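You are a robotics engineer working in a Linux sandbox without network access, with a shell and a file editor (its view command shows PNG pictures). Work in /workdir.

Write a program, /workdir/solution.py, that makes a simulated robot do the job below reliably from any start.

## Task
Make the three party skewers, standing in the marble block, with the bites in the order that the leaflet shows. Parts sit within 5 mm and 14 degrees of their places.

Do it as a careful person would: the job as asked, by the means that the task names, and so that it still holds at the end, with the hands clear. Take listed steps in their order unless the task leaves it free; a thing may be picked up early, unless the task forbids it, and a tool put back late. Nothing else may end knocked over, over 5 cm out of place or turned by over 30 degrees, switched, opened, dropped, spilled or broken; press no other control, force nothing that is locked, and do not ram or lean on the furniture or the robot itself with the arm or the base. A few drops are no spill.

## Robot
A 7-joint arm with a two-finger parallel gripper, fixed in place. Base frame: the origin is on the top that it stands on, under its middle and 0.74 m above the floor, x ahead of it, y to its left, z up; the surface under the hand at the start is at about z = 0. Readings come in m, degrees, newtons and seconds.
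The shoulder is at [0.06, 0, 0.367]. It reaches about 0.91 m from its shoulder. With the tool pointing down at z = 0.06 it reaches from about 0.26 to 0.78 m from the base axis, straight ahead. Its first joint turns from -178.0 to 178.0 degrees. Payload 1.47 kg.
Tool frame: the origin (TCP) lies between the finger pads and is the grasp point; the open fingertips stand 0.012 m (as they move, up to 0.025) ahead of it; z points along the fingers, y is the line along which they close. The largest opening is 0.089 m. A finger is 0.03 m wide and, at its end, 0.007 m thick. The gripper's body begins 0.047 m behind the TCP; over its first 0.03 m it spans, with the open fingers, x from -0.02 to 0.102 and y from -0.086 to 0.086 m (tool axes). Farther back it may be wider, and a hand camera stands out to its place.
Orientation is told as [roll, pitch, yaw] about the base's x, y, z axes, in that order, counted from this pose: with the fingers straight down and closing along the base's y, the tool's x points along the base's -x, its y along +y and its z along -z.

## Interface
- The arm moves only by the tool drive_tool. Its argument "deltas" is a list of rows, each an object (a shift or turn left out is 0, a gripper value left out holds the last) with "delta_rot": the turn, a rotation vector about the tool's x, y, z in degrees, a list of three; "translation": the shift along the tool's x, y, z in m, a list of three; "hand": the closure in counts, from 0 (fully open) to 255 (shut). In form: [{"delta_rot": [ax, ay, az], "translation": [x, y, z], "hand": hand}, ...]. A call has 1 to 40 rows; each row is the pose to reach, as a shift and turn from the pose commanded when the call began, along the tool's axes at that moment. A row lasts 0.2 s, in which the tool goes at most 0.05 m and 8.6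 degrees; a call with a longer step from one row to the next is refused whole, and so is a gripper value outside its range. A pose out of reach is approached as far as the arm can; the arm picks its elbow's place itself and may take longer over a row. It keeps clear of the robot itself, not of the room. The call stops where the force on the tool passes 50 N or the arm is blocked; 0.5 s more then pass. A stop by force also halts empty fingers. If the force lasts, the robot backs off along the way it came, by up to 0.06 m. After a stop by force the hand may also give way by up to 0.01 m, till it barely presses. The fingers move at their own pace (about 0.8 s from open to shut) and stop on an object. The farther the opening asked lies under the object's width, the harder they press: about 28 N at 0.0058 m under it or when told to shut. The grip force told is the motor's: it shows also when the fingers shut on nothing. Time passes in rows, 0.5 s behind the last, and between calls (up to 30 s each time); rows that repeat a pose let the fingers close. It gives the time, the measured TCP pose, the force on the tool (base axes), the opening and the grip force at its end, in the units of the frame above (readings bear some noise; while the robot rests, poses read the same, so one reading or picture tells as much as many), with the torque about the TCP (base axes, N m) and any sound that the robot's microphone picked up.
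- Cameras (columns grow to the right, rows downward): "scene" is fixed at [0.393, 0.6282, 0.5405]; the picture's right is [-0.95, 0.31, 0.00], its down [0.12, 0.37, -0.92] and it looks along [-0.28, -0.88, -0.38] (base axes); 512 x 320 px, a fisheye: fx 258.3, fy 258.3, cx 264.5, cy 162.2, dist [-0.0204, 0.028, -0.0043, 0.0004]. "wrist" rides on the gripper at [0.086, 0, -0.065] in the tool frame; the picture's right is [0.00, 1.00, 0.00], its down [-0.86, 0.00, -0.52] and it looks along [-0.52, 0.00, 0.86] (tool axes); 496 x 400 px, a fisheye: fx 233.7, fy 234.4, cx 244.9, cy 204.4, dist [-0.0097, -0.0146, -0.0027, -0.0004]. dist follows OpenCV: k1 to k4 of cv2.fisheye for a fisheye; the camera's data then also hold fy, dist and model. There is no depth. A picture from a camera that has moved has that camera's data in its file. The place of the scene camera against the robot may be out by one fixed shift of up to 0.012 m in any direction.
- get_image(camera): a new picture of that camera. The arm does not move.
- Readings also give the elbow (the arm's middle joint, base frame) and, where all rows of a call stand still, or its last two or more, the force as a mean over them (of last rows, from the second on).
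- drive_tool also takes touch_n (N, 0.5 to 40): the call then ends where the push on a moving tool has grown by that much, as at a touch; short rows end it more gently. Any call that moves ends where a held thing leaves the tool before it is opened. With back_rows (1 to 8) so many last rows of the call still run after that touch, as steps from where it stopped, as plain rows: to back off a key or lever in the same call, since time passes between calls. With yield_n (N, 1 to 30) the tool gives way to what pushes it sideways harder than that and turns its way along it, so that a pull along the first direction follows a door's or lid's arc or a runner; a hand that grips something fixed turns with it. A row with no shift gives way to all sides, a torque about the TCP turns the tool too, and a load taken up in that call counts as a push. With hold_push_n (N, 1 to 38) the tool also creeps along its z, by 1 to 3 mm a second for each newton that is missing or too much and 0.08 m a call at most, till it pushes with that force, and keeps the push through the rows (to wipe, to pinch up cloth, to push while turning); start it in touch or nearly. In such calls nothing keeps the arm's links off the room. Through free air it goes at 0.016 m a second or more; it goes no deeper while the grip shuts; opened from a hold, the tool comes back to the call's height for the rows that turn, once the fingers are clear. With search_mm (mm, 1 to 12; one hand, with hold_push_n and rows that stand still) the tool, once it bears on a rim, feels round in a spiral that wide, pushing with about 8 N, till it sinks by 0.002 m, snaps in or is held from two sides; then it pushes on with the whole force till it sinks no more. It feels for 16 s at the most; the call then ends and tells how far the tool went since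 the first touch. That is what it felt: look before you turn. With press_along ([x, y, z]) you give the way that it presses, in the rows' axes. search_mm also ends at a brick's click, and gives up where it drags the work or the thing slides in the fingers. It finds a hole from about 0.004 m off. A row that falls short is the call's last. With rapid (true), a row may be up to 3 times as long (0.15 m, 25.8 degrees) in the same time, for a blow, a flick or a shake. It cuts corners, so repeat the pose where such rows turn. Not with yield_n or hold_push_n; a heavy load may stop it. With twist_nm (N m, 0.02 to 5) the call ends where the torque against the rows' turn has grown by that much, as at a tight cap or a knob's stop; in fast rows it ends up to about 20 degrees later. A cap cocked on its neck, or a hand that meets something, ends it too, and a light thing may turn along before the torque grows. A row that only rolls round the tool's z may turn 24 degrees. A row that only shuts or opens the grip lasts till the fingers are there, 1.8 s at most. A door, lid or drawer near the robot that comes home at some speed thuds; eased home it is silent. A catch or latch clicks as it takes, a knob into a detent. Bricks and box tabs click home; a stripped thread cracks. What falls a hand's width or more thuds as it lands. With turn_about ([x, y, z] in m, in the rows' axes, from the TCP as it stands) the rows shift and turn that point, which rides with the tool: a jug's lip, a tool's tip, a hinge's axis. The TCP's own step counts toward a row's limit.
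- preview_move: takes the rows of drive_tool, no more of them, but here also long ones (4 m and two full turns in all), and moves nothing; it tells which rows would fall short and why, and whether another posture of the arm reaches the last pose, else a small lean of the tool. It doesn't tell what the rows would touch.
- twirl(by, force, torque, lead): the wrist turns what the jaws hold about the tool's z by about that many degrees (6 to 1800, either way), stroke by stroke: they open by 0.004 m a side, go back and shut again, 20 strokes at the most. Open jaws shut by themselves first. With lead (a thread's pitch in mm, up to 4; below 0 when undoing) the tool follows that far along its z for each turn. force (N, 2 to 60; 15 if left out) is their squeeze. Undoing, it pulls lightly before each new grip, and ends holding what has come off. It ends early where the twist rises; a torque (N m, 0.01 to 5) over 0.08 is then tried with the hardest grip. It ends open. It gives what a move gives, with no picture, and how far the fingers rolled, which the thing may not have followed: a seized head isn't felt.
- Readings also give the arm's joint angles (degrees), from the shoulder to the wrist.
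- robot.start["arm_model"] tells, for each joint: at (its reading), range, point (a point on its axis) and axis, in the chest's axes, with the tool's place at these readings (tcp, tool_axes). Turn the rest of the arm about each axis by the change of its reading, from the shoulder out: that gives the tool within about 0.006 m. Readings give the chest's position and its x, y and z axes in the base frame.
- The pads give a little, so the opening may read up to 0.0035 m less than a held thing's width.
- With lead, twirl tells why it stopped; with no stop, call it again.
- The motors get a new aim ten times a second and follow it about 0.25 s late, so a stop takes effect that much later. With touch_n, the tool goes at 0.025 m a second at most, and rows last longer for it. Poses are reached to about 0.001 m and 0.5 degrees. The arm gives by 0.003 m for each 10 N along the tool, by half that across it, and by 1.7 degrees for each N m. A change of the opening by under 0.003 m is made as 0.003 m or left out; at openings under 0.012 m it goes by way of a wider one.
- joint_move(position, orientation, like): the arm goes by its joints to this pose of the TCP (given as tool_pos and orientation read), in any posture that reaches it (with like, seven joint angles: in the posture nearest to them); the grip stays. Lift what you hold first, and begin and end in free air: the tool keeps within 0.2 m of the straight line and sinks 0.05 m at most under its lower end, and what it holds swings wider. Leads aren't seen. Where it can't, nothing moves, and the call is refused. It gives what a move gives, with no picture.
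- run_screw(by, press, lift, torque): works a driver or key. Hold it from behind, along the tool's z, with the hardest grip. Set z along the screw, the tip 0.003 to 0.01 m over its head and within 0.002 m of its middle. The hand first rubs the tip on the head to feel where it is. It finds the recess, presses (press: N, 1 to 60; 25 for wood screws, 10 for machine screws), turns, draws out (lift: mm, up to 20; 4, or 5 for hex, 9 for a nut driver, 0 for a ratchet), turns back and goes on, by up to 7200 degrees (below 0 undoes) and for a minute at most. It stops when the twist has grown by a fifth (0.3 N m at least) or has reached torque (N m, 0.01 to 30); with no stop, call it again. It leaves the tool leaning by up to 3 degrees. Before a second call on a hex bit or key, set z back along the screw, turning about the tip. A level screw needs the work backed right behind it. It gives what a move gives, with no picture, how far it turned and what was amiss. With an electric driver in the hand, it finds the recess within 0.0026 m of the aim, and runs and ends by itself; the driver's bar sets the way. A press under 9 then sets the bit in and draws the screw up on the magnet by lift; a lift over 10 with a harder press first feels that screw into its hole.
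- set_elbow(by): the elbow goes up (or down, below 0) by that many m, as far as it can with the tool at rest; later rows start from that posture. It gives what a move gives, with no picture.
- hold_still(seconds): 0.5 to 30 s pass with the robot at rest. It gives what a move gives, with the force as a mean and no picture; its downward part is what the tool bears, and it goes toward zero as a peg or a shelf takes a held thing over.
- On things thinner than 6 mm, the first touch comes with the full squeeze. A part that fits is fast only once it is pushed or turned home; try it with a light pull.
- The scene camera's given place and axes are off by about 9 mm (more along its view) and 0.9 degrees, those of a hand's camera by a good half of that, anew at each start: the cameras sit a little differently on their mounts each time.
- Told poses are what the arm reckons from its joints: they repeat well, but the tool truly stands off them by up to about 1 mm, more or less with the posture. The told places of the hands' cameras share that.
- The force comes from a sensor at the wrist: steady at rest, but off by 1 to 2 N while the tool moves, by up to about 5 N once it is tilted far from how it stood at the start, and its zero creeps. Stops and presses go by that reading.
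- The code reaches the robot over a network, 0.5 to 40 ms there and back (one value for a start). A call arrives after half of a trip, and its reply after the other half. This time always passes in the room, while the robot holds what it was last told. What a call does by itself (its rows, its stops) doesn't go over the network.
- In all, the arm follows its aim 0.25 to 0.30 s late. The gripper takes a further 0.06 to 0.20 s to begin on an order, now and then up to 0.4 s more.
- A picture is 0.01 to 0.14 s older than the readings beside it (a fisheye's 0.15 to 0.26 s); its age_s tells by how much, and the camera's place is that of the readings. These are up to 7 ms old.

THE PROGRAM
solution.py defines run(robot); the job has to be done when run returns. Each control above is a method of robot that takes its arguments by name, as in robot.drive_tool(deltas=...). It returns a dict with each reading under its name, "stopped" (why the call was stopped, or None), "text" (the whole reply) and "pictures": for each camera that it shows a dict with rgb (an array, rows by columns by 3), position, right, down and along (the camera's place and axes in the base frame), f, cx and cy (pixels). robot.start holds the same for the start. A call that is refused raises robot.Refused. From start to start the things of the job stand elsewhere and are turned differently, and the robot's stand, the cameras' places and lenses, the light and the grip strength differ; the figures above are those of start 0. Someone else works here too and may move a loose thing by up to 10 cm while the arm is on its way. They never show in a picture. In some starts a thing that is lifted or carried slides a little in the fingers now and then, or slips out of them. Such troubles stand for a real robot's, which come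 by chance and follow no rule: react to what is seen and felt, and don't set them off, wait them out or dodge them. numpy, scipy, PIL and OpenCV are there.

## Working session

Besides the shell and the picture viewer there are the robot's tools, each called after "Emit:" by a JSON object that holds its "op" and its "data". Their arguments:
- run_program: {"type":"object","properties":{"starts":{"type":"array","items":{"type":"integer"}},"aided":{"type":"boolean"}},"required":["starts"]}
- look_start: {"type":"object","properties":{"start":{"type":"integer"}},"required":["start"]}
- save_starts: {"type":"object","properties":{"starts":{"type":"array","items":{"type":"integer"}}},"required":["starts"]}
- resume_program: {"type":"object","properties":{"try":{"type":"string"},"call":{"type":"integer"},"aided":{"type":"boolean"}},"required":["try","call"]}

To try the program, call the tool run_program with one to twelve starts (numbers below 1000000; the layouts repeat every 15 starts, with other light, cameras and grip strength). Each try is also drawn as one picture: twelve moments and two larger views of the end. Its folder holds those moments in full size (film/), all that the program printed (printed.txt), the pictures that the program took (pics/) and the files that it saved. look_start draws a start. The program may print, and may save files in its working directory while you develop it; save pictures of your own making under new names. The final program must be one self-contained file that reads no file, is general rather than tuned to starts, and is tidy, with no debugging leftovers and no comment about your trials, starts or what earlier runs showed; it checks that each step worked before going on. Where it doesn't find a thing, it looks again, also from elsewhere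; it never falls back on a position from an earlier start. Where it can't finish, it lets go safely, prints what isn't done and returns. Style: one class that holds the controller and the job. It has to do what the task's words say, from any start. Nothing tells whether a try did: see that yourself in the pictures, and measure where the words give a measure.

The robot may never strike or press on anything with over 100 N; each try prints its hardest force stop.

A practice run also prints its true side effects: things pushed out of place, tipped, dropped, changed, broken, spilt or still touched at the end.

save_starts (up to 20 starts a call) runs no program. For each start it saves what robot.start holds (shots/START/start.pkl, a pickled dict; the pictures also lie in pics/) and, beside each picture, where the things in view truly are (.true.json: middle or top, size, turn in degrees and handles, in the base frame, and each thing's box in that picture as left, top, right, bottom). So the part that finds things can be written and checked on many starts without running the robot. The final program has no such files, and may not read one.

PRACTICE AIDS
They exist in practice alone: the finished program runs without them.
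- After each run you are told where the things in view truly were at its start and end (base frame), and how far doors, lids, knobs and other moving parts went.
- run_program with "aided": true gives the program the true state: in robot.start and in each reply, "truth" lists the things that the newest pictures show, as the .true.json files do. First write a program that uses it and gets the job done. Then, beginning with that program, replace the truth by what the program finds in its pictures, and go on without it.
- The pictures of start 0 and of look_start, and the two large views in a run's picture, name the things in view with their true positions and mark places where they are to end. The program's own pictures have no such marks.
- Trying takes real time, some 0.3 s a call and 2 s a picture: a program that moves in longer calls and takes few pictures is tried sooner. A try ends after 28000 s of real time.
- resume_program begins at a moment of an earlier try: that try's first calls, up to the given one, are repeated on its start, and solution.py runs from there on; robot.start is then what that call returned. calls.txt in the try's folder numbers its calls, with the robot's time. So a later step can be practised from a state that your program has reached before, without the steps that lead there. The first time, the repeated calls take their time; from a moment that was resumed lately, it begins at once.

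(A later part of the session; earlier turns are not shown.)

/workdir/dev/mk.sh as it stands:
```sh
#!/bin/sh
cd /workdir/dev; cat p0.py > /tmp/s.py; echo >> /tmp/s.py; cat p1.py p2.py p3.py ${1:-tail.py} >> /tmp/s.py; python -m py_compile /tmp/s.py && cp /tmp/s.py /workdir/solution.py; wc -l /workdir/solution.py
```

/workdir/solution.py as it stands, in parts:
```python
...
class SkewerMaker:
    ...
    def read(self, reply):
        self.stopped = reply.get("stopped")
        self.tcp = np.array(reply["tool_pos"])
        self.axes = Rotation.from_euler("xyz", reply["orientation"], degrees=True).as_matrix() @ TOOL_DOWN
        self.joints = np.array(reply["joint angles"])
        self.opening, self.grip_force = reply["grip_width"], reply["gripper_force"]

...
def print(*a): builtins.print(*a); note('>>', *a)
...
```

```bash
cd /workdir/dev; cat p2.py
```

```text
class Setback(Exception):
    """A step did not work out; the job looks again and takes it up anew."""


class SkewerMaker:
    """The controller and the job: what is known of the room, how the arm gets about in it, and the steps."""

    def __init__(self, robot):
        self.robot = robot
        model, chest = robot.start["arm_model"], np.array(robot.start["chest position"])
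        self.joint_axes = np.array(model["axis"]) / length(model["axis"])[:, None]
        self.joint_points = np.array(model["point"]) + chest
        self.joint_zero, self.joint_range = np.array(model["at"]), np.array(model["range"])
        self.zero_tcp = np.array(model["tcp"]) + chest
        self.zero_axes = Rotation.from_matrix(np.array(model["tool_axes"]).T).as_matrix()
        self.shoulder = self.joint_points[0]
        self.read(robot.start)
        self.aim, self.aim_axes = self.tcp, self.axes
        self.random, self.attempt = np.random.default_rng(0), 0
        self.mount, self.white, self.veins, self.recipe = np.zeros(6), None, None, None
        self.block = self.leaflet = self.holder = self.held = self.last_contact = self.let_go_at = None
        self.trays, self.loose, self.keep_out, self.ruled_out, self.missed = [], [], [], [], []
        self.skewers = [[], [], []]

    # The room

    def hole(self, slot):
        return self.block.centre + self.block.frame[:, 0] * HOLE_PITCH * (slot - 1)

    def stack_top(self, slot):
        return HOLE_FLOOR + GUARD_TOP + sum(SIZES[kind][1] for kind in self.skewers[slot][1:])

    def seat(self, kind, slot):
        """Where the middle of the next thing for a slot is to end."""
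        return self.hole(slot) + UP * ((HOLE_FLOOR if kind == "pick" else self.stack_top(slot)) + SIZES[kind][1] / 2)

    def sockets(self):
        """Where the foot of a pick is that stands in the holder or in a free hole of the block."""
        middle, pitch = self.holder.centre + UP * TRAY_FLOOR, self.holder.frame[:, 0] * HOLDER_PITCH
        free = [self.hole(slot) + UP * HOLE_FLOOR for slot in range(3) if not self.skewers[slot]]
        return np.array([middle - pitch, middle, middle + pitch] + free)

    def floors(self):
        """Boxes whose tops things can lie on, the highest first."""
        parts = [(self.block, BLOCK_HALF, BLOCK_TOP), (self.holder, HOLDER_HALF, HOLDER_TOP)]
        parts += [(tray, TRAY_HALF, TRAY_FLOOR) for tray in self.trays]
        return [box(part.centre * FLAT, half * FLAT + UP * top, part.frame) for part, half, top in parts if part]

    def rims(self):
        return [box(tray.centre + tray.frame @ (side * way * (TRAY_HALF - 0.004)),
                    TRAY_HALF * (1 - way) + 0.004 * way + UP * TRAY_RIM, tray.frame)
                for tray in self.trays for way in (AHEAD, LEFT) for side in (1, -1)]

    def fixtures(self):
        """Boxes round the robot's stand, the leaflet, the walls and the shelf; an unplaced shelf may be on any side."""
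        found = [box([0, 0.0345, 0.085], [0.138, 0.173, 0.017]), box([0, 0.02, 0.035], [0.12, 0.14, 0.04]),
                 box([-0.105, 0.167, 0.5], [0.035, 0.035, 0.5]), box(self.shoulder * [1, 1, 0.7], [0.058, 0.058, 0.18])]
        if self.leaflet:
            foot, flat = self.leaflet.centre, self.leaflet.frame
            slope = flat @ turn(AHEAD, LEAFLET_SLOPE)
            found += [box(foot + slope @ [0, 0.155, -0.029], [0.213, 0.155, 0.03], slope),
                      box(foot + flat @ [0, 0.15, 0.1], [0.22, 0.06, 0.1], flat),
                      box(foot + flat @ [0, 1.195, 0], [3, 1, 2], flat),
                      box(foot + flat @ [1.66, 0, 0], [1, 3, 2], flat),
                      box(foot + flat @ [0, 0.85, 1.2], [3, 1, 0.5], flat)]
        else:
            found += [box(compass(side) * 1.25 + UP * 1.2, [1, 3, 0.5], turn(UP, side)) for side in range(0, 360, 90)]
        return found

    def skewer_boxes(self, skip=None):
        return [box(self.hole(slot), [half, half, top], self.block.frame)
                for slot in range(3) if self.skewers[slot] and slot is not skip
                for half, top in ((0.004, PICK_TIP), (0.015, self.stack_top(slot)))]

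    def obstacles(self, skip=None):
        """Boxes round all that stands in the room but `skip`, a thing or a slot."""
        found = self.fixtures() + self.rims() + self.keep_out + self.skewer_boxes(skip)
        found += [floor for floor in self.floors() if floor[1][2] > TRAY_FLOOR]
        return found + [bounds(thing) for thing in self.loose if thing is not skip]

    # Kinematics and planning

    def forward(self, joints):
        axes, shift = np.tile(np.eye(3), (len(joints), 1, 1)), np.zeros((len(joints), 3))
        points, pivots = [], []
        for j in range(7):
            points.append(axes @ self.joint_points[j] + shift)
            pivots.append(axes @ self.joint_axes[j])
            axes = axes @ turn(self.joint_axes[j], joints[:, j] - self.joint_zero[j])
            shift = points[-1] - axes @ self.joint_points[j]
        return axes @ self.zero_tcp + shift, axes @ self.zero_axes, np.stack(points, 1), np.stack(pivots, 1)

    def inverse(self, tcp, axes, joints=None):
        """Joint angles for many poses at once, elbow up, and whether each pose is reached."""
        steps = 10
        if joints is None:
            bearing = heading_of(tcp - 0.25 * axes[:, :, 2] - self.shoulder)
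            joints, steps = np.tile([0.0, 20, 0, 120, 0, 50, 0], (len(tcp), 1)), 24
            joints[:, 0] = bearing
            joints[:, 6] = wrap(bearing - heading_of(axes[:, :, 1]) - 90)
        for left in range(steps, 0, -1):
            now, now_axes, points, pivots = self.forward(joints)
            error = np.c_[tcp - now, 0.1 * np.cross(now_axes, axes, axis=1).sum(2)]
            effect = np.concatenate([np.cross(pivots, now[:, None] - points), 0.2 * pivots], 2)
            solve = effect @ np.linalg.inv(effect.swapaxes(1, 2) @ effect + 2e-5 * np.eye(6))
            change = -0.3 * (left > 10) * np.radians(joints) * (np.arange(7) == 2)
            change += np.einsum("nij,nj->ni", solve, error - np.einsum("nij,ni->nj", effect, change))
            change /= np.maximum(1, np.abs(change).max(1) / 0.3)[:, None]
            joints = np.clip(joints + np.degrees(change), *self.joint_range.T)
        return joints, length(error) < 3e-4

    def clearance(self, joints, spheres, obstacles, fingers_low=False):
        """Least distance of the hand and forearm from the table and the obstacles, for many postures."""
        tcp, axes, points, _ = self.forward(joints)
        hand = tcp[:, None] + spheres[..., :3] @ axes.swapaxes(1, 2)
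        forearm = np.linspace(points[:, 3], points[:, 4], 4, axis=1)
        gaps = []
        for centres, radii in ((hand, spheres[..., 3]), (forearm, np.array([0.05, 0.055, 0.055, 0.05]))):
            over_table = np.where(fingers_low & (radii < 0.012), 1.0, centres[..., 2] - TRAY_RIM)
            gaps.append((np.minimum(over_table, distance_from(obstacles, centres)) - radii).min(1))
        return np.minimum(*gaps)

    def rate(self, tcp, axes, rise, spheres, skip=None):
        """Cost (infinite if unfit) and upper posture of straight strokes that end at the given poses."""
        upper, reached = self.inverse(tcp + rise, axes)
        cost, joints, obstacles = np.where(reached, 0.0, np.inf), upper.copy(), self.obstacles(skip)
        spheres = np.broadcast_to(spheres, (len(tcp), *spheres.shape[-2:]))
        for part in (1, 0.8, 0.6, 0.4, 0.2, 0) if np.any(rise) else (0,):
            alive = np.isfinite(cost)
            if not alive.any():
                break
            joints[alive], reached = self.inverse((tcp + rise * part)[alive], axes[alive], joints[alive])
            posture = joints[alive]
            margin = np.minimum(posture - self.joint_range[:, 0], self.joint_range[:, 1] - posture).min(1)
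            gap = self.clearance(posture, spheres[alive], obstacles, fingers_low=np.any(rise))
            strain = (np.maximum(25 - margin, 0) / 10) ** 2 + (np.maximum(0.025 - gap, 0) / 0.01) ** 2
            strain += (posture[:, 4] / 80) ** 2 + (posture[:, 2] / 20) ** 2
            strain += (np.maximum(55 - posture[:, 3], 0) / 20) ** 2 + 8 * (gap < 0.003)
            possible = reached & (margin > 6) & (posture[:, 3] > 25) & (gap > (0.0005 if np.any(rise) else 0.015))
            cost[alive] = np.maximum(cost[alive], np.where(possible, strain, np.inf))
        return cost + max(self.attempt - 1, 0) * self.random.uniform(0, 2, len(cost)), upper

    def plan_place(self, kind, slot, grip, tilt):
        """Best attitude and posture for bringing a held thing down at a slot, and how low it can be led.

        The palm stays over the pick's tip, and the fingers over a cube, which they would turn.
        """
        swings = np.arange(0, 360, 90 if kind == "cheddar" else 15)
        axes = self.block.frame @ attitude(swings, tilt)
        low, height = self.seat(kind, slot)[2], SIZES[kind][1]
        if self.skewers[slot][-1:] == ["cheddar"]:
            fingers = hand_spheres(0)
            low = max(low, self.stack_top(slot) - ((fingers[:, :3] - grip) @ axes[0, 2] - fingers[:, 3]).min())
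        if kind != "pick" and abs(grip[0] + (grip[2] - PALM) * np.tan(np.radians(tilt))) < 0.03:
            low = max(low, PICK_TIP - (grip[2] - PALM - 0.006) / np.cos(np.radians(tilt)))
        top = (BLOCK_TOP + 0.04 if kind == "pick" else PICK_TIP + 0.024) + height / 2
        for low in np.linspace(low, low if kind == "pick" else max(low, PICK_TIP - height), 3):
            cost, joints = self.rate(self.hole(slot) + UP * low - axes @ grip, axes, UP * (top - low),
                                     hand_spheres(SIZES[kind][0] + 0.012), slot)
            if cost.min() < 12:
                break
        cost += np.abs(wrap(swings - 90, 180)) / 20
        best = cost.argmin()
        return Record(cost=cost[best], axes=axes[best], joints=joints[best], low=low)

    @staticmethod
    def grasp(thing, axes, hold, floors):
        """A way of holding a thing, as deep as the table lets the fingers go, and what it costs (infinite if it slips).

        `grip` is the thing's middle in tool axes, `tilt` its lean in the hand, or None if it lies askew there.
        """
        kind, (tilt, twist), rise = thing.kind, seating(thing, axes), axes[2]
        across = -0.007 * np.clip(rise[0] / 0.5, -1, 1) if hold.across is None else hold.across
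        spot, by_handle = thing.centre + thing.frame[:, 2] * hold.along, hold.along < GUARD_TOP - PICK_LENGTH / 2
        dip = min(spot[2] - floor_height(floors, spot) - 0.0018, hold.dip)
        depth = max(FINGERTIP + (dip - FINGER_HALF_WIDTH * abs(rise[0]) - across * rise[0]) / rise[2], 0.015)
        width = np.ptp(shape(kind)[0][2 if by_handle else 0] @ thing.frame.T @ axes[:, 1])
        grasp = Record(axes=axes, grip=[across, 0, depth] - axes.T @ thing.frame[:, 2] * hold.along,
                       opening=width + hold.play, squeeze=SQUEEZES[kind], tilt=None, cost=DETOUR + 10,
                       near_floor=spot[2] - floor_height(floors, spot) - dip < 0.004)
        if by_handle and twist < 8:
            grasp.squeeze = HANDLE_WIDTH / 2
        elif twist < (8 if kind in ("pick", "tomato", "mozzarella") else 16):
            tilts = PICK_TILTS if kind == "pick" else BITE_TILTS
            grasp.tilt = tilt
            grasp.cost = twist / 2 + np.interp(tilt, list(tilts), list(tilts.values()), DETOUR, DETOUR)
        elif twist > 59 and kind != "pick":
            grasp.squeeze = SIZES[kind][1] - 0.0028
        elif kind in ROUND or kind == "cheddar" and upright(thing):
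            grasp.squeeze += width - SIZES[kind][0]
        else:
            grasp.cost = np.inf
        caught_aslant = kind == "pick" and dip >= 0.004 and abs(rise[0]) * FINGER_HALF_WIDTH <= dip + 0.003
        if depth > FINGERTIP + 0.0005 and not caught_aslant:
            grasp.cost = np.inf
        return grasp

    def snags(self, thing, shifts, room):
        """Whether each of these shifts brings a thing nearer to a skewer than `room`, and nearer than it is now."""
        gaps = distance_from(self.skewer_boxes(), np.linspace(thing.centre, thing.centre + shifts))
        return gaps.min(0) < np.minimum(gaps[0], room) - 0.002

    def plan_grasp(self, thing, slot):
        """The best way to take a thing, or None; a detour costs extra, and so does a way like one that has missed."""
        best, places, floors = Record(cost=np.inf), {}, self.floors()
        headings = heading_of(thing.frame[:, 1]) + np.arange(0, 360, 15)
        for hold, lean in product(PICK_HOLDS if thing.kind == "pick" else BITE_HOLDS, GRASP_LEANS):
            limit = best.cost - hold.cost - 2
            grasps = [self.grasp(thing, axes, hold, floors) for axes in attitude(headings, lean) if limit > 0]
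            grasps = [grasp for grasp in grasps if grasp.cost < limit]
            if not grasps:
                continue
            axes = np.array([grasp.axes for grasp in grasps])
            tcp = np.array([thing.centre - grasp.axes @ grasp.grip for grasp in grasps])
            hands = np.array([hand_spheres(grasp.opening) for grasp in grasps])
            strains, postures = self.rate(tcp, axes, -0.06 * axes[:, :, 2], hands, thing)
            strains[self.snags(thing, -0.06 * axes[:, :, 2], SIZES[thing.kind][0] / 2 + 0.004)] = np.inf
            for place, pose in self.missed:
                strains += DETOUR * (length(tcp - place) < 0.03) * ((axes * pose).sum((1, 2)) > 2.7)
            for grasp, strain, joints in zip(grasps, strains, postures):
                if np.isfinite(strain) and grasp.cost < DETOUR:
                    key = (grasp.tilt, hold.across, hold.along)
                    place = places[key] = places.get(key) or self.plan_place(thing.kind, slot, grasp.grip, grasp.tilt)
                    grasp.cost += min(place.cost + np.abs(joints - place.joints).max() / 150, DETOUR)
                grasp.cost += strain + hold.cost
                if grasp.cost < best.cost:
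                    best = altered(grasp, joints=joints, rise=-0.06 * grasp.axes[:, 2])
        return best if np.isfinite(best.cost) else None

    def plan_push(self, bite, side):
        """A stroke of the shut fingers between two skewers that slides a bite there to one edge of the block."""
        frame, hand, way = self.block.frame, hand_spheres(0), side * self.block.frame[:, 1]
        along, across, up = (bite.centre - self.block.centre) @ frame
        run = BLOCK_HALF[1] - 0.005 - side * across
        if abs(along) > HOLE_PITCH or up < BLOCK_TOP or run < 0.004 or self.snags(bite, way * run, 0.01):
            return None
        rolls, swings = np.array(list(product(range(-54, 55, 6), (0, 180)))).T
        axes = frame @ turn(AHEAD, rolls) @ attitude(swings, 0)
        spheres, radii = hand[:, :3] @ axes.swapaxes(1, 2), hand[:, 3]
        heights = BLOCK_TOP + 0.0035 - (spheres[..., 2] - radii).min(1)
        above = np.maximum(spheres[..., 2] + heights[:, None] - 2 * up + BLOCK_TOP, 0)
        leads = np.where(above < radii, spheres @ way + np.sqrt(np.abs(radii ** 2 - above ** 2)), -1).max(1)
        leads += np.ptp(np.vstack(shape(bite.kind)[0]) @ bite.frame.T @ way) / 2
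        gap = self.block.centre + frame @ [np.copysign(HOLE_PITCH / 2, along), across, 0]
        starts, rises = gap - np.outer(leads + 0.006, way) + np.outer(heights, UP), -0.06 * axes[:, :, 2]
        stroke = way * (run + 0.006)
        cost, joints = self.rate(starts, axes, rises, hand)
        cost += self.rate(starts + stroke, axes, -stroke, hand)[0] + 600 * run
        best = cost.argmin()
        plan = Record(cost=cost[best], joints=joints[best], start=starts[best], rise=rises[best], stroke=stroke,
                      goal=altered(bite, centre=bite.centre + way * run))
        return plan if np.isfinite(plan.cost) else None

    def plan_set_down(self):
        """Where and how to put the held thing down in the open, on a tray and upright if that can be done, or None."""
        held = self.held
        spots = [patch(tray.centre, tray.frame, (0.06, 0.09), 0.03) for tray in self.trays]
        spots.append(patch(self.block.centre - 0.11 * self.leaflet.frame[:, 1], self.leaflet.frame, (0.09, 0.03), 0.03))
        spots = np.vstack([spot.reshape(-1, 3) for spot in spots])
        spots[:, 2] = floor_height(self.floors(), spots)
        space = distance_from(self.obstacles(), spots + UP * 0.01)
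        awkward = np.abs(length((spots - self.shoulder) * FLAT) - 0.42) * 20
        awkward += 200 * np.maximum(0.055 - space, 0) + 3 * (spots[:, 2] == 0)
        spots, headings = spots[awkward.argsort()[:8]], np.arange(0, 360, 15)
        poses = [turn(UP, headings) @ held.taken_with] + [attitude(headings, lean) for lean in (0, 30)]
        if held.tilt is not None and held.kind != "pick":
            poses = [attitude(headings, lean) for lean in np.clip(held.tilt, [-50, -38], [50, 38])] + poses
        for axes in poses:
            frame, fingers = axes[0] @ held.in_hand, hand_spheres(self.opening)
            height = max(-(np.vstack(shape(held.kind)[0]) @ frame[2]).min(),
                         0.001 - ((fingers[:, :3] - held.grip) @ axes[0, 2] - fingers[:, 3]).min())
            centres, axes = np.repeat(spots + UP * height, len(axes), 0), np.tile(axes, (len(spots), 1, 1))
            cost, joints = self.rate(centres - axes @ held.grip, axes, UP * 0.06, hand_spheres(self.opening + 0.014))
            afresh = attitude(heading_of(axes @ held.in_hand[:, 2]), -38)
            later, _ = self.rate(centres + UP * 0.02, afresh, UP * 0.06, fingers)
            best = (cost + np.minimum(later, 15) + np.arange(len(cost)) / 100).argmin()
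            if cost[best] < 15:
                return Record(centre=centres[best], axes=axes[best], joints=joints[best])
        return None

    def load_spheres(self):
        """Spheres round the hand and what it holds, in tool axes, with room for a pick to slide down."""
        spheres, held = hand_spheres(self.opening), self.held
        if held is None:
            return spheres
        if held.kind == "pick":
            rod = [(*(held.grip + held.in_hand[:, 2] * along), 0.009) for along in np.arange(-0.086, 0.07, 0.0149)]
            return np.vstack([spheres, rod])
        return np.vstack([spheres, [*held.grip, SIZES[held.kind][0] / 2]])

    def waypoints(self, ends):
        """Two postures, and others that a way between them might pass: higher, nearer the base or in between."""
        tcp, axes, _, _ = self.forward(ends)
        lifts, pulls = np.array([(0.05, 0), (0.1, 0), (0.16, 0), (0.03, 0.3), (0.1, 0.3), (0.16, 0.5), (0.25, 1)]).T
        stops = list(ends)
        for end, place, pose in zip(ends, tcp, axes):
            comfort = self.shoulder * FLAT + compass(heading_of(place - self.shoulder)) * 0.38 + UP * place[2]
            places = place + np.outer(pulls, comfort - place) + np.outer(np.minimum(lifts, HIGHEST - place[2]), UP)
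            joints, reached = self.inverse(places, np.tile(pose, (len(places), 1, 1)), np.tile(end, (len(places), 1)))
            stops += list(joints[reached])
        between = np.linspace(*ends, 5)[1:-1]
        places, poses, _, _ = self.forward(between)
        joints, reached = self.inverse(places * FLAT + np.linspace(*tcp, 5)[1:-1] * UP, poses, between)
        folded = [[0, lean, 0, bend, 0, 180 + lean - bend, 0] for lean, bend in ((5, 140), (-10, 130), (-5, 115))]
        return np.vstack([stops, joints[reached], ends.mean(0) * [1, 0, 0, 0, 0, 0, 1] + folded])

    def route(self, goal):
        """Postures that lead to `goal` through free air, or None."""
        spheres, obstacles = self.load_spheres(), self.obstacles()
        ends = np.array([self.joints, goal])
        tcp, end_gaps, stops = self.forward(ends)[0], self.clearance(ends, spheres, obstacles), self.waypoints(ends)
        effort = np.abs(stops[:, None] - stops).max(2) + 20
        checked = set()
        while True:
            way = self.cheapest(effort)
            legs = [leg for leg in zip(way, way[1:]) if leg not in checked] if way else []
            if not legs:
                return way and list(stops[way[1:]])
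            for a, b in legs:
                path = np.linspace(stops[a], stops[b], int(np.abs(stops[b] - stops[a]).max() / 1.5) + 2)
                places = self.forward(path)[0]
                wanted = np.min([gap - 0.002 + 0.1 * length(places - end) for gap, end in zip(end_gaps, tcp)], 0)
                gaps = self.clearance(path, spheres, obstacles)
                lack = (np.minimum(wanted, 0.025) - gaps).max()
                unfit = lack > 0.012 or gaps.min() < min(0.006, end_gaps.min() - 0.002)
                effort[a, b] += np.inf if unfit else 2e4 * max(lack, 0)
                checked.add((a, b))

    @staticmethod
    def cheapest(effort):
        """The cheapest chain of stops from stop 0 to stop 1."""
        _, before = dijkstra(effort, indices=0, return_predecessors=True)
        way = [1]
        while before[way[0]] >= 0:
            way.insert(0, before[way[0]])
        return way if way[0] == 0 else None

    # Motion

    def read(self, reply):
        self.stopped = reply.get("stopped")
        self.tcp = np.array(reply["tool_pos"])
        self.axes = Rotation.from_euler("xyz", reply["orientation"], degrees=True).as_matrix() @ TOOL_DOWN
        self.joints = np.array(reply["joint angles"])
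        self.opening, self.grip_force = reply["grip_width"], reply["gripper_force"]

    def release(self):
        """Note that the held thing leaves the hand here."""
        self.last_contact = self.let_go_at = self.tcp + self.axes @ self.held.grip
        self.held, self.ruled_out = None, []

    def feel_grip(self):
        """Raise a setback if the fingers have closed to where the held thing should keep them from."""
        held = self.held
        if held and (self.opening < 0.002 or self.opening < held.squeeze + 0.0007 and self.grip_force < 1):
            self.release()
            if held.kind == "pick":
                self.keep_out = [box(self.last_contact * FLAT, [0.08, 0.08, BLOCK_TOP + PICK_LENGTH])]
            raise Setback(f"the {held.kind} is not in the fingers")

    def false_alarm(self):
        """Whether the last move was stopped for a lost load that is still there."""
        if not self.stopped or "left the tool" not in self.stopped:
            return False
        self.aim, self.aim_axes = self.tcp, self.axes
        self.read(self.robot.hold_still(seconds=1.0))
        self.feel_grip()
        return True

    def drive(self, tcp, axes=None, step=0.02, **stops):
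        """Move along a straight line and tell whether the end was reached."""
        axes = self.aim_axes if axes is None else axes
        for _ in range(4):
            shift = self.aim_axes.T @ (tcp - self.aim)
            spin = Rotation.from_matrix(self.aim_axes.T @ axes).as_rotvec(degrees=True)
            count = int(np.clip(np.ceil(max(length(shift) / step, length(spin) / 6)), 1, 39))
            rows = [{"translation": (shift * k / count).tolist(), "delta_rot": (spin * k / count).tolist()}
                    for k in range(1, count + 1)]
            self.read(self.robot.drive_tool(deltas=rows + rows[-1:], **stops))
            if not self.false_alarm():
                break
        arrived = not self.stopped and length(self.tcp - tcp) < 0.004
        part = 1 if arrived else np.clip((self.tcp - self.aim) @ (tcp - self.aim) / (shift @ shift + 1e-12), 0, 1)
        self.aim = self.aim + part * (tcp - self.aim)
        self.aim_axes = self.aim_axes @ Rotation.from_rotvec(part * spin, degrees=True).as_matrix()
        if length(self.aim - self.tcp) > 0.004:
            self.aim, self.aim_axes = self.tcp, self.axes
        self.feel_grip()
        return arrived

    def set_opening(self, width):
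        counts = int(np.clip(round(255 * (1 - width / FULL_OPENING)), 0, 255))
        self.read(self.robot.drive_tool(deltas=[{"hand": counts}]))

    def swing(self, joints, splits=3):
        """One leg by the joints; a leg that the robot refuses is done in shorter parts."""
        (tcp,), (axes,), _, _ = self.forward(joints[None])
        orientation = Rotation.from_matrix(axes @ TOOL_DOWN).as_euler("xyz", degrees=True)
        pose = {"position": tcp.tolist(), "orientation": orientation.tolist(), "like": joints.tolist()}
        try:
            for _ in range(4):
                self.read(self.robot.joint_move(**pose))
                if not self.false_alarm():
                    break
        except self.robot.Refused:
            short = np.abs(joints - self.joints).max() < 30
            if splits and not short:
                self.swing((self.joints + joints) / 2, splits - 1)
                self.swing(joints, splits - 1)
            elif not (short and self.drive(tcp, axes)):
                raise Setback("the arm does not get there")
            return
        if self.stopped or length(self.tcp - tcp) > 0.01:
            self.aim, self.aim_axes = self.tcp, self.axes
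            raise Setback(self.stopped or "the arm fell short")
        self.aim, self.aim_axes = tcp, axes
        self.feel_grip()

    def travel(self, goal):
        """Go to a posture round all that is known to stand in the way, in legs so straight that none is cut short."""
        stops = self.route(goal)
        if not stops:
            raise Setback("there is no free way")
        for stop in stops:
            path = self.forward(np.linspace(self.joints, stop))[0]
            bow = length((path - np.linspace(path[0], path[-1])) / GREATEST_BOW).max()
            for joints in np.linspace(self.joints, stop, int(np.sqrt(bow)) + 2)[1:]:
                self.swing(joints)
```

```bash
cd /workdir/dev; ./mk.sh; cp ../solution.py final_063.py; awk 'length>120{print FILENAME": "FNR}' ../solution.py; python -m pyflakes ../solution.py 2>&1 | head; grep -n -i "truth\|start [0-9]\|trial\|debug\|open(" ../solution.py; cat tail.py; cat p1.py
```

```text
1713 /workdir/solution.py
python3.13: No module named pyflakes


def run(robot):
    SkewerMaker(robot).work()
# Pictures

def project(view, points):
    """The pixels at which the fisheye shows the points."""
    local = (points - view.eye) @ view.axes
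    radius = length(local[..., :2]) + 1e-9
    angle = np.arctan2(radius, local[..., 2])
    bent = angle * np.polyval(view.lens, np.minimum(angle, 1.3) ** 2)
    return local[..., :2] * (bent / radius)[..., None] * view.focus + view.middle


def mounted(view, mount):
    """The view with its camera shifted and turned, in the camera's own axes."""
    spin = Rotation.from_rotvec(mount[3:]).as_matrix()
    return altered(view, eye=view.eye + view.axes @ mount[:3], axes=view.axes @ spin)


def make_view(picture, mount, hand):
    """A picture with its camera's place, put right by `mount`, and a mask of what the spheres of `hand` leave free."""
    told = Rotation.from_matrix(np.array([picture["right"], picture["down"], picture["along"]]).T)
    view = Record(eye=np.array(picture["position"]), axes=told.as_matrix(), rgb=np.float32(picture["rgb"]),
                  focus=np.array([picture["f"], picture["fy"]]), middle=np.array([picture["cx"], picture["cy"]]),
                  lens=[*picture["dist"][::-1], 1])
    view = mounted(view, mount)
    height, width = view.rgb.shape[:2]
    view.free = np.zeros((height, width), np.float32)
    cv2.circle(view.free, (width // 2, height // 2), width // 2 - 10, 1, -1)
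    view.free[height * 7 // 8:] = 0
    for pixel, sphere in zip(project(view, hand[:, :3]), hand):
        radius = 2 + view.focus[0] * sphere[3] / length(sphere[:3] - view.eye)
        cv2.circle(view.free, np.int32(pixel).tolist(), int(radius), 0, -1)
    view.edges = [edge_map(view.rgb, blur) for blur in (1.3, 0.5)]
    return view


def edge_map(rgb, blur):
    """Products of the picture's slopes, at twice its size, from which the contrast across any line follows."""
    grey = rgb.mean(2)
    vivid = cv2.resize(2 * rgb - grey[..., None], None, fx=2, fy=2, interpolation=cv2.INTER_CUBIC)
    vivid = cv2.GaussianBlur(vivid, (0, 0), 2 * blur)
    right, down = (cv2.Scharr(vivid, -1, dx, 1 - dx) * (0.5 + blur) / 16 for dx in (1, 0))
    light = cv2.resize(cv2.GaussianBlur(grey, (0, 0), 4), None, fx=2, fy=2) + 30
    return np.dstack([(right ** 2).sum(2), (down ** 2).sum(2), (right * down).sum(2)]) / light[..., None] ** 2


def sample(image, pixels):
    flat = np.float32(pixels).reshape(-1, pixels.shape[-2], 2)
    return cv2.remap(image, flat, None, cv2.INTER_LINEAR).reshape(pixels.shape[:-1] + image.shape[2:])


def mean_over(image, region):
    """For each pixel, the image's mean over a region round it."""
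    return cv2.filter2D(image, -1, np.float32(region / region.sum()), borderType=cv2.BORDER_CONSTANT)


def tint(rgb):
    """Redness, yellowness and brightness on scales that the light only shifts."""
    red, green, blue = np.moveaxis(np.log(rgb + 4), -1, 0)
    return np.stack([red - green, green - blue, green], -1)


def patch(centre, axes, half, step):
    """A grid of points on the plane of the first two axes."""
    across, along = (np.arange(-round(h / step), round(h / step) + 1) * step for h in half)
    return centre + across[None, :, None] * axes[:, 0] + along[:, None, None] * axes[:, 1]


# Outlines

def circle(radius, height=0.0, count=24):
    return compass(np.arange(count) * 360 / count) * radius + UP * height


def shape(kind, standing=False):
    """The convex parts of a thing as points, and its sharp rims with the way each faces, in its own axes."""
    corners = np.array([[1, 1, 0], [-1, 1, 0], [-1, -1, 0], [1, -1, 0]])
    if kind == "block":
        top = corners * BLOCK_HALF + UP * BLOCK_TOP
        holes = [(circle(HOLE_RADIUS, BLOCK_TOP) + AHEAD * HOLE_PITCH * slot, UP) for slot in (-1, 0, 1)]
        return [np.vstack([top, top * FLAT])], [(top, UP)] + holes
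    if kind == "hole":
        return [], [(circle(HOLE_RADIUS, BLOCK_TOP), UP)]
    if kind == "tray":
        return [corners * TRAY_HALF + UP * TRAY_RIM], []
    if kind == "holder":
        top = corners * HOLDER_HALF + UP * HOLDER_TOP
        return [np.vstack([top, top * FLAT + UP * TRAY_FLOOR])], [(top, UP)]
    if kind == "leaflet":
        return [(corners + LEFT) * LEAFLET_HALF @ turn(AHEAD, LEAFLET_SLOPE).T], []
    if kind == "pick":
        foot, guard = (HOLDER_TOP - TRAY_FLOOR) * standing - PICK_LENGTH / 2, GUARD_TOP - PICK_LENGTH / 2
        parts = ([(0.002, guard), (0.002, 0.06)], [(0.009, guard - 0.0005), (0.009, guard)],
                 [(0.0057 if standing else 0.0037, foot), (0.0057, foot + 0.004), (0.0057, guard)])
        return [np.vstack([circle(*ring) for ring in part]) for part in parts], []
    radius, half = np.array(SIZES[kind]) / 2
    if kind in ROUND:
        levels = np.sin(np.linspace(-1.1, 1.1, 9))
        rings = [circle(radius * np.sqrt(1 - level ** 2), half * level / levels[-1]) for level in levels]
    else:
        rings = [(corners * radius if kind == "cheddar" else circle(radius)) + UP * z for z in (-half, half)]
    bore = BORES[kind] / 2
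    rims = [(circle(bore, half), UP), (circle(bore, -half), -UP)]
    return [np.vstack(rings)], rims + ([] if kind in ROUND else [(rings[0], -UP), (rings[1], UP)])


def outline(view, thing):
    """Points along the edges that a thing shows, and the pixel and the way across the edge at each."""
    parts, rims = shape(thing.kind, upright(thing) and thing.centre[2] < HOLDER_TOP + PICK_LENGTH / 2)
    loops = []
    for part in parts:
        points = thing.centre + part @ thing.frame.T
        local = (points - view.eye) @ view.axes
        hull = cv2.convexHull(np.float32(local[:, :2] / np.maximum(local[:, 2:], 0.01)), returnPoints=False)
        loops.append(points[hull[:, 0]])
    for rim, facing in rims:
        points = thing.centre + rim @ thing.frame.T
        sight = view.eye - points.mean(0)
        if sight @ thing.frame @ facing > 0.15 * length(sight):
            loops.append(points)
    points, ahead = [], []
    for loop in loops:
        loop = np.vstack([loop, loop[:1]])
        run = np.r_[0, np.cumsum(length(np.diff(project(view, loop), axis=0)))]
        stations = np.linspace(0, run[-1], int(np.clip(run[-1] / 2, 12, 90)), endpoint=False)
        for found, shift in ((points, 0), (ahead, 0.2)):
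            found.append(np.stack([np.interp(stations + shift, run, column) for column in loop.T], 1))
    points = np.vstack(points)
    pixels = project(view, points)
    across = (project(view, np.vstack(ahead)) - pixels) @ [[0, 1], [-1, 0]]
    shown = sample(view.free, pixels) > 0.5
    return points[shown], pixels[shown], (across / (length(across)[:, None] + 1e-9))[shown]


def clarity(edges, pixels, across):
    """From 0 to 1, how clear an edge runs through each pixel at right angles to `across`."""
    xx, yy, xy = np.moveaxis(sample(edges, 2 * pixels + 0.5), -1, 0)
    cos, sin = np.moveaxis(np.float32(across), -1, 0)
    power = np.abs(xx * cos ** 2 + yy * sin ** 2 + 2 * xy * cos * sin)
    contrast = np.maximum(np.sqrt(power) - 1.5 * np.sqrt(np.abs(xx + yy - power)) - 0.01, 0)
    return contrast / (contrast + 0.06)


def fit(views, thing, leeway, pull=0.01):
    """The thing, shifted and turned within the rows of `leeway` to where its edges match the pictures best.

    Its `support` tells, from 0 to 1, how much of its outline the pictures show there.
    """
    random, leeway = np.random.default_rng(0), np.array(leeway)
    found = altered(thing, support=0.0)
    leaders = np.zeros((1, len(leeway)))
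    for spread, count, sharp, kept in ((1, 2500, 0, 10), (0.2, 800, 0, 3), (0.1, 500, 1, 1), (0.03, 300, 1, 1)):
        tries = np.resize(leaders, (count, len(leeway))) + spread * random.uniform(-1, 1, (count, len(leeway)))
        marks = []
        for view in views:
            points, pixels, across = outline(view, found)
            if len(points) > 10:
                nudges = leeway[:, None, :3] + np.cross(leeway[:, None, 3:], points - found.centre)
                effect = 100 * (project(view, points + 0.01 * nudges) - pixels)
                marks.append(clarity(view.edges[sharp], pixels + np.tensordot(tries - leaders[0], effect, 1), across))
        if not marks:
            break
        support = np.hstack(marks).mean(1)
        ranks = np.argsort(pull * (tries ** 2).sum(1) - support)
        leaders, found.support = tries[ranks[:kept]], support[ranks[0]]
        found.centre = thing.centre + leaders[0] @ leeway[:, :3]
        found.frame = Rotation.from_rotvec(leaders[0] @ leeway[:, 3:]).as_matrix() @ thing.frame
    return found


def fit_twice(views, thing, coarse, fine):
    return fit(views, fit(views, thing, coarse), fine)


def on_table(reach, swing=0.0, rise=0.0):
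    """Leeway for a thing that may have been shifted over the table and turned on it."""
    rows = np.diag([reach, reach, rise, 0, 0, np.radians(swing)])
    return rows[rows.any(1)]


def any_way(thing, reach):
    """Leeway for a thing that may have been shifted and tilted in any direction."""
    tilts = thing.frame.T[:2] * reach / (0.07 if thing.kind == "pick" else 0.02)
    return np.block([[np.eye(3) * reach, np.zeros((3, 3))], [np.zeros((2, 3)), tilts]])


def leeway_of(thing, reach):
    return on_table(reach, 10 if thing.kind == "cheddar" else 0) if upright(thing) else any_way(thing, reach)


# Finding things

def find_block(view, around, reach):
    """The marble block: an oblong that is paler in colour than the table along both its sides.

    It is tried at several distances, as the camera may sit nearer or farther than told.
    """
    step, guesses = 0.003, []
    grid = patch(around * FLAT + UP * BLOCK_TOP, np.eye(3), (reach + 0.11,) * 2, step)
    pixels = project(view, grid)
    free, colour = sample(view.free, pixels), tint(sample(view.rgb, pixels))
    warmth = colour[..., :2].sum(2)
    veins = np.minimum(np.abs(colour[..., 2] - cv2.blur(colour[..., 2], (5, 5))), 0.1)
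    offsets = patch(np.zeros(3), np.eye(3), (0.13, 0.13), step)
    for heading in range(0, 180, 5):
        along, across, _ = np.moveaxis(offsets @ turn(UP, heading), -1, 0)
        means = []
        for image, region in ((warmth, (np.abs(along) < 0.1) & (np.abs(across) < 0.034)),
                              (warmth, (np.abs(along) < 0.09) & (np.abs(across - 0.06) < 0.018)),
                              (warmth, (np.abs(along) < 0.09) & (np.abs(across + 0.06) < 0.018)),
                              (veins, (np.abs(along) < 0.1) & (np.abs(across) < 0.034))):
            seen = mean_over(free, region)
            means.append(np.where(seen > 0.5, mean_over(free * image, region) / (seen + 1e-6), np.nan))
        score = np.nan_to_num(np.minimum(means[1], means[2]) - means[0] + 2 * means[3], nan=-1)
        guesses.append((score.max(), heading, grid.reshape(-1, 3)[score.argmax()] * FLAT))
    _, heading, centre = max(guesses, key=lambda guess: guess[0])
    sight = centre + UP * BLOCK_TOP - view.eye
    blocks = [Record(kind="block", centre=centre + sight / length(sight) * shift, frame=turn(UP, heading))
              for shift in (-0.024, -0.012, 0, 0.012, 0.024)]
    blocks = [fit_twice([view], block, on_table(0.03, 5), on_table(0.008, 3, 0.012)) for block in blocks]
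    return max(blocks, key=lambda block: block.support)


def veins_of(view, block, margin=0.0):
    """The fine pattern of light and dark on the block's top and a margin round it."""
    top = patch(block.centre * FLAT + UP * BLOCK_TOP, block.frame, BLOCK_HALF[:2] + margin, VEIN_STEP)
    pixels = project(view, top)
    light = tint(sample(view.rgb, pixels))[..., 2]
    detail = cv2.GaussianBlur(light, (0, 0), 1) - cv2.GaussianBlur(light, (0, 0), 4)
    return np.tanh(12 * detail) * sample(view.free, pixels)


def match_block(view, block, veins, reach, swing):
    """The block, shifted and turned to where the picture shows its known veins best."""
    guesses = []
    for frame in turn(UP, np.arange(-swing, swing + 1, 2)) @ block.frame:
        scores = cv2.matchTemplate(veins_of(view, altered(block, frame=frame), reach), veins, cv2.TM_CCORR_NORMED)
        down, right = (np.unravel_index(scores.argmax(), scores.shape) - (np.array(scores.shape) - 1) / 2) * VEIN_STEP
        centre = block.centre + frame @ [right, down, 0]
        guesses.append(altered(block, centre=centre, frame=frame, likeness=scores.max()))
    return max(guesses, key=lambda guess: guess.likeness)


def solve_mount(views, sightings):
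    """The camera's true place on the hand and the block's on the table, and how many pixels each sighting is off."""
    marks = patch(UP * BLOCK_TOP, np.eye(3), (0.09, 0.03), 0.03).reshape(-1, 3)[::2]
    seen = np.array([project(view, block.centre + marks @ block.frame.T) for view, block in zip(views, sightings)])

    def misses(guess):
        points = guess[6:9] * FLAT + marks @ turn(UP, guess[8]).T
        return np.array([project(mounted(view, guess[:6]), points) for view in views]) - seen

    middling = sightings[len(sightings) // 2]
    guess = np.r_[np.zeros(6), middling.centre[:2], heading_of(middling.frame[:, 0])]
    for scale in (8, 1):
        guess = least_squares(lambda x: np.r_[misses(x).ravel(), x[:3] / 0.02, x[3:6] / 0.04], guess,
                              loss="cauchy", f_scale=scale, x_scale="jac").x
    return guess[:6], block_at(guess[6:9], turn(UP, guess[8])), length(misses(guess)).mean(1)


def read_recipe(view, leaflet):
    """How badly each order of four bites fits each skewer in the leaflet's drawing of the finished block."""
    step, face = 0.0005, leaflet.frame @ turn(AHEAD, LEAFLET_SLOPE)
    pixels = project(view, patch(leaflet.centre + face @ (LEAFLET_HALF * LEFT), face, LEAFLET_HALF[:2], step))
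    free, ink = sample(view.free, pixels), sample(view.rgb, pixels)
    ink /= cv2.blur(cv2.morphologyEx(cv2.blur(ink, (9, 9)), cv2.MORPH_CLOSE, np.ones((101, 101))), (41, 41)) + 1
    right, up, _ = np.moveaxis(patch(np.zeros(3), np.eye(3), (0.05, 0.05), step), -1, 0)
    up = up + DRAWN_SLANT * right
    drawn = (np.abs(right) < 0.044) & (np.abs(up) < 0.011)
    around = (np.abs(right) < 0.05) & (np.abs(up) < 0.016) & ~drawn
    pitch = DRAWN_SCALE * HOLE_PITCH
    stacks = (np.abs(wrap(right, pitch)) < 0.004) & (np.abs(right) < 0.04) & (np.abs(up - 0.027) < 0.015)
    dark, vivid = np.clip(1 - ink.max(2), 0, 0.7), np.ptp(ink, axis=2)
    means = [mean_over(image * free, region)
             for image, region in ((dark, drawn), (dark, around), (vivid, stacks), (1, stacks | drawn))]
    score = (means[0] - means[1] + means[2]) * (means[3] > 0.99)
    row, column = np.unravel_index(score.argmax(), score.shape)
    heights = DRAWN_SCALE * np.array([[SIZES[kind][1] for kind in order] for order in ORDERS]) + 0.0004
    levels = (heights.cumsum(1)[..., None] - heights[..., None] * [0.35, 0.5, 0.65]).reshape(len(ORDERS), -1)
    printed = np.repeat([[PRINTED[kind] for kind in order] for order in ORDERS], 3, 1)
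    ink, costs = cv2.blur(ink, (11, 1)), []
    for offset in (-pitch, 0, pitch):
        rows = row + (0.0112 + levels - DRAWN_SLANT * offset) / step + np.arange(-2, 3)[:, None, None]
        seen = sample(ink, np.stack([np.full_like(rows, column + offset / step), rows], -1))
        costs.append(length(np.sqrt(seen) - np.sqrt(printed)).mean(2).min(0))
    return np.array(costs) if score.max() > 0.55 else None


def best_recipe(costs):
    """The three orders that fit best and use every kind of bite twice, and by how much they beat the next."""
    fits = []
    for picks in product(*costs.argsort(1)[:, :25]):
        orders = [ORDERS[k] for k in picks]
        if sorted(sum(orders, ())) == sorted(2 * list(PRINTED)):
            fits.append((costs[range(3), picks].sum(), orders))
    fits = sorted(fits) + [(costs.min(1).sum() + 0.1, None)] * 2
    return fits[0][1], fits[1][0] - fits[0][0]


def find_trays(view, block):
    """The trays near the block, oblongs bluer than the table round it, and their colour, which serves as white."""
    step, trays = 0.006, []
    grid = patch(block.centre + UP * TRAY_RIM, np.eye(3), (0.55, 0.55), step)
    pixels = project(view, grid)
    free, colour = sample(view.free, pixels), tint(sample(view.rgb, pixels))
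    beside = (np.abs((grid - block.centre) @ block.frame) < BLOCK_HALF + [0.03, 0.08, 1]).all(2)
    colour -= np.median(colour[beside & (free > 0.5)], 0)
    blue = free * (np.clip(2.2 - length(colour[..., :2] - TRAY_TINT) / 0.1, 0, 1) * (colour[..., 2] > -0.5) - 0.4)
    offsets, scores = patch(np.zeros(3), np.eye(3), (0.21, 0.21), step), []
    for heading in range(0, 180, 6):
        beyond = (np.abs(offsets @ turn(UP, heading)) - TRAY_HALF)[..., :2].max(2)
        inside, ring = beyond < 0, (beyond > 0) & (beyond < 0.025)
        scores.append(mean_over(blue, inside) - mean_over(blue, ring))
    scores = np.array(scores)
    for _ in range(2):
        heading, row, column = np.unravel_index(scores.argmax(), scores.shape)
        tray = Record(kind="tray", centre=grid[row, column] - UP * TRAY_RIM, frame=turn(UP, 6 * heading))
        tray = fit_twice([view], tray, on_table(0.02, 5), on_table(0.006, 2, 0.008))
        inner = project(view, patch(tray.centre, tray.frame, TRAY_HALF[:2] * 0.9, 0.01))
        shown = sample(view.free, inner) > 0.5
        if scores.max() > 0.35 and tray.support > 0.45 and shown.mean() > 0.65:
            tray.centre, tray.colour = tray.centre * FLAT, np.median(tint(sample(view.rgb, inner))[shown], 0)
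            trays.append(tray)
        scores[:, length(grid - grid[row, column]) < 0.25] = -1
    return trays


def colour_misfit(view, centre, white, dark):
    """For each kind of bite, how unlike it the spot round `centre` is in hue, depth of colour and paleness.

    The light is judged by the nearest ground that is not on the boxes `dark`.
    """
    spot = project(view, centre + np.vstack([circle(radius) for radius in (0.005, 0.007, 0.009)]))
    ring = centre + np.vstack([circle(radius) for radius in (0.028, 0.05, 0.07)])
    ring = project(view, ring[distance_from(dark, ring * FLAT) > 0.008][:24])
    light = np.median(sample(view.rgb, ring)[:, 1]) + 4
    red, green, blue = ((sample(view.rgb, spot) + 4) / light / np.exp([white[0], 0, -white[1]])).T ** 2.2
    chroma = np.array([np.percentile(red - green, 65), np.percentile(green - blue, 65)])
    seen = np.array([heading_of(chroma), np.log(length(chroma) + 0.01), np.median(blue)])
    misfits = {kind: length((seen - [hue, np.log(depth), pale]) / [8, 0.3, 0.25])
               for kind, (hue, depth, pale) in COLOURS.items()}
    hue, depth, pale = CUCUMBER_RIND
    misfits["cucumber"] = min(misfits["cucumber"], length((seen - [hue, np.log(depth), pale]) / [16, 0.4, 0.06]))
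    return misfits


def find_spots(view, reach, crowded):
    """Places where something of a bite's size differs in colour from all round it; closer set on `crowded` boxes."""
    step, sight = 0.002, view.axes[:, 2]
    grid = patch(view.eye + sight * (0.016 - view.eye[2]) / sight[2], np.eye(3), (reach, reach), step)
    pixels = project(view, grid)
    free, colour = sample(view.free, pixels), tint(sample(view.rgb, pixels)) * np.float32([2, 2, 0.8])
    free *= length(grid - view.eye) < 1.6 * view.eye[2]
    inner, outer = cv2.GaussianBlur(colour, (0, 0), 0.005 / step), cv2.GaussianBlur(colour, (0, 0), 0.003 / step)
    shifts = np.int32(np.round(circle(0.024, count=10)[:, :2] / step))
    contrast = np.sort([length(inner - np.roll(outer, shift, (0, 1))) for shift in shifts], 0)[1]
    contrast = cv2.GaussianBlur(contrast, (0, 0), 1.5) * cv2.erode(free, np.ones((21, 21)))
    near, far = (cv2.dilate(contrast, np.ones((size, size))) for size in (7, 15))
    return grid[(contrast > 0.13) & (contrast == np.where(distance_from(crowded, grid) < 0.01, near, far))]


def bore_shade(views, bite, bores):
    """For many directions of a bite's bore, how much darker its mouth looks in the pictures than the food round it."""
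    frames, shade = leaning(bores), 0.0
    for view in views:
        facing = bores @ (view.eye - bite.centre) / length(view.eye - bite.centre)
        mouths = bite.centre + bores * np.sign(facing)[:, None] * SIZES[bite.kind][1] / 2
        inner, outer = (project(view, mouths[:, None] + circle(radius, count=12) @ frames.swapaxes(1, 2))
                        for radius in (0.0015, 0.006))
        dark, light = (np.log(sample(view.rgb, ring)[..., :2].max(2) + 4) for ring in (inner, outer))
        weight = np.clip(np.abs(facing) / 0.3 - 1, 0, 1) * sample(view.free, inner).min(1)
        shade = shade + weight * np.tanh(2 * (np.percentile(light, 30, axis=1) - dark.mean(1)))
    return shade


def find_attitude(views, bite):
    """A bite that may have tipped over, with the attitude that pictures from several sides show."""
    for reach in (0.008, 0.003):
        bite = fit(views, bite, on_table(reach, 0, reach))
    bores = np.concatenate([turn(UP, np.arange(0, 360, 8)) @ turn(LEFT, lean) @ UP for lean in range(2, 100, 8)])
    shades, frames, guesses = bore_shade(views, bite, bores), [bite.frame], []
    for _ in range(3):
        frames.append(leaning(bores[shades.argmax()]))
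        shades[np.abs(bores @ frames[-1][:, 2]) > 0.9] = -np.inf
    for frame in frames:
        guess = altered(bite, frame=frame)
        for reach in (0.004, 0.002):
            guess = fit(views, guess, any_way(guess, reach))
        guess.shade = bore_shade(views, guess, guess.frame[None, :, 2])[0]
        guesses.append(guess)
    return max(guesses, key=lambda guess: guess.support + 0.2 * guess.shade)


def ridge(left, middle, right):
    """From 0 to 1, how much a colour stands out from those on both sides of it."""
    left, right = (middle - left) * np.float32([1.5, 1.5, 1]), (middle - right) * np.float32([1.5, 1.5, 1])
    strength = np.maximum(np.sqrt(np.maximum((left * right).sum(-1), 0)) - length(left - right) / 4 - 0.03, 0)
    return strength / (strength + 0.08)


def find_streaks(view, grid, screens):
    """Thin straight streaks of about a pick's length over a square grid, each as its middle and direction."""
    pixels, size, streaks = project(view, grid), len(grid), []
    sights = np.linspace(grid[::6, ::6], 0.4 * grid[::6, ::6] + 0.6 * view.eye, 12)
    unscreened = cv2.resize(np.float32(distance_from(screens, sights).min(0) >= 0.004), (size, size))
    flat = np.dstack([tint(sample(view.rgb, pixels)), sample(view.free, pixels) * unscreened])
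    for heading in range(0, 180, 4):
        spin = cv2.getRotationMatrix2D((size // 2, size // 2), heading, 1)
        turned = cv2.blur(cv2.warpAffine(flat, spin, (size, size)), (7, 1))
        sides = [np.roll(turned, shift, 0) for shift in (-4, 0, 4)]
        line = cv2.blur(ridge(*(side[..., :3] for side in sides)) * sides[0][..., 3] * sides[2][..., 3], (45, 1))
        line -= 0.7 * cv2.dilate(np.maximum(np.roll(line, 80, 1), np.roll(line, -80, 1)), np.ones((5, 1)))
        for row, column in np.argwhere((line > 0.15) & (line == cv2.dilate(line, np.ones((15, 41))))):
            offset = np.array([column - size // 2, row - size // 2, 0]) * length(grid[0, 1] - grid[0, 0])
            middle = grid[size // 2, size // 2] + turn(UP, heading) @ offset
            streaks.append((line[row, column], middle, compass(heading)))
    kept = []
    for _, middle, along in sorted(streaks, key=lambda streak: -streak[0]):
        if len(kept) < 12 and all(length(middle - other) > 0.02 for other, _ in kept):
            kept.append((middle, along))
    return kept


def pick_support(views, feet, rods, white):
    """For many picks, given by their feet and directions, how clearly the pictures show rod and brown handle."""
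    marks = []
    for handle, start, end, radius in ((False, 0.05, 0.135, 0.002), (True, 0.004, 0.034, 0.006)):
        points = feet[:, None] + rods[:, None] * np.linspace(start, end, 10)[:, None]
        total, count = 0.0, 0.0
        for view in views:
            side, distance = np.cross(rods, feet - view.eye)[:, None], length(points - view.eye)
            shift = side * ((radius + 0.01 * distance) / length(side))[..., None]
            pixels = [project(view, points + shift * k) for k in (-1, 0, 1)]
            colours = [tint(sample(view.rgb, spot)) - white for spot in pixels]
            brown = np.clip((colours[1][..., 0] - 0.2) / 0.15, 0, 1)
            shown = sample(view.free, pixels[1]) * (length(side) > 0.25 * distance)
            fitting = brown * (0.3 + ridge(*colours)) if handle else (1 - brown / 2) * ridge(*colours)
            total, count = total + (shown * fitting).sum(1), count + shown.sum(1)
        marks.append(total / np.maximum(count, 15))
    return marks[0] * marks[1]


def find_pick(views, around, white, floors, sockets, screens, earlier=()):
    """The likeliest pick that stands, leans or lies round a place, clear of the screens.

    The guard of a standing pick hides much of its handle, so its outline alone may vouch for it.
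    """
    feet = patch(around * FLAT, np.eye(3), (0.2, 0.2), 0.0025).reshape(-1, 3)
    feet = feet[length((feet[:, None] - sockets) * FLAT).min(1) > 0.008]
    feet = np.vstack([feet + UP * floor_height(floors, feet)[:, None], sockets])
    groups = [(feet, np.tile(UP, (len(feet), 1)))]
    grid = patch(around * FLAT + UP * 0.012, np.eye(3), (0.27, 0.27), 0.0015)
    for view in views:
        for middle, along in find_streaks(view, grid, screens):
            sights = middle + along * np.arange(-0.13, 0.13, 0.004)[:, None] - view.eye
            heights = floor_height(floors, view.eye + sights) + HANDLE_WIDTH / 2
            feet = view.eye + sights * ((heights - view.eye[2]) / sights[:, 2])[:, None]
            normal = np.cross(along, view.eye - middle)
            rods = turn(normal / length(normal), np.r_[PICK_RISES, 180 - PICK_RISES]) @ along
            groups.append((np.repeat(feet, len(rods), 0), np.tile(rods, (len(feet), 1))))
    guesses = []
    for feet, rods in groups:
        centres = feet + rods * PICK_LENGTH / 2
        guards, tips = feet + rods * GUARD_TOP, feet + rods * PICK_LENGTH
        possible = (guards[:, 2] > floor_height(floors, guards) + 0.007) & (tips[:, 2] > floor_height(floors, tips))
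        apart = distance_from(screens, centres + rods * np.array([-0.05, -0.01, 0.03])[:, None, None]).max(0) > 0.006
        marks = pick_support(views, feet, rods, white) * apart * possible
        best = marks.argmax()
        guesses.append(Record(kind="pick", centre=centres[best], frame=leaning(rods[best]), likeness=marks[best]))
    guesses = sorted(guesses, key=lambda pick: -pick.likeness)[:4] + list(earlier)
    guesses = [fit_twice(views, pick, leeway_of(pick, 0.006), leeway_of(pick, 0.002)) for pick in guesses]
    for pick in guesses:
        rod = pick.frame[None, :, 2]
        pick.likeness = pick_support(views, pick.centre - rod * PICK_LENGTH / 2, rod, white)[0]
    pick = max(guesses, key=lambda pick: pick.support + pick.likeness)
    return altered(pick, likeness=max(pick.likeness, upright(pick) * (pick.support - 0.1)))


def find_holder(views, trays):
    """The picks' holder: the brownest strip that runs across a tray."""
    guesses = []
    for view, tray in product(views, trays):
        grid = patch(tray.centre + UP * HOLDER_TOP, tray.frame, (HOLDER_HALF[0], TRAY_HALF[1] - 0.02), 0.002)
        pixels = project(view, grid)
        brown = sample(view.free, pixels) * (tint(sample(view.rgb, pixels)) - tray.colour)[..., :2].min(2).clip(0, 0.4)
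        strips = np.convolve(brown.mean(1), np.ones(15) / 15, "same")
        guesses.append((strips.max(), grid[strips.argmax()].mean(0) * FLAT, tray.frame))
    _, centre, frame = max(guesses, key=lambda guess: guess[0])
    return fit(views, Record(kind="holder", centre=centre, frame=frame), on_table(0.012, 3))
```

```bash
cd /workdir; python - <<'E'
import ast,re
src=open('solution.py').read(); t=ast.parse(src)
names=[n.name for n in ast.walk(t) if isinstance(n,ast.FunctionDef)]
for n in t.body:
    if isinstance(n,ast.Assign):
        names+=[x.id for tg in n.targets for x in ast.walk(tg) if isinstance(x,ast.Name)]
print([n for n in names if len(re.findall(r'\b'+n+r'\b',src))<2])
print([n.name for n in t.body if isinstance(n,ast.ClassDef)])
E
```

```text
['__init__']
['Setback', 'SkewerMaker']
```

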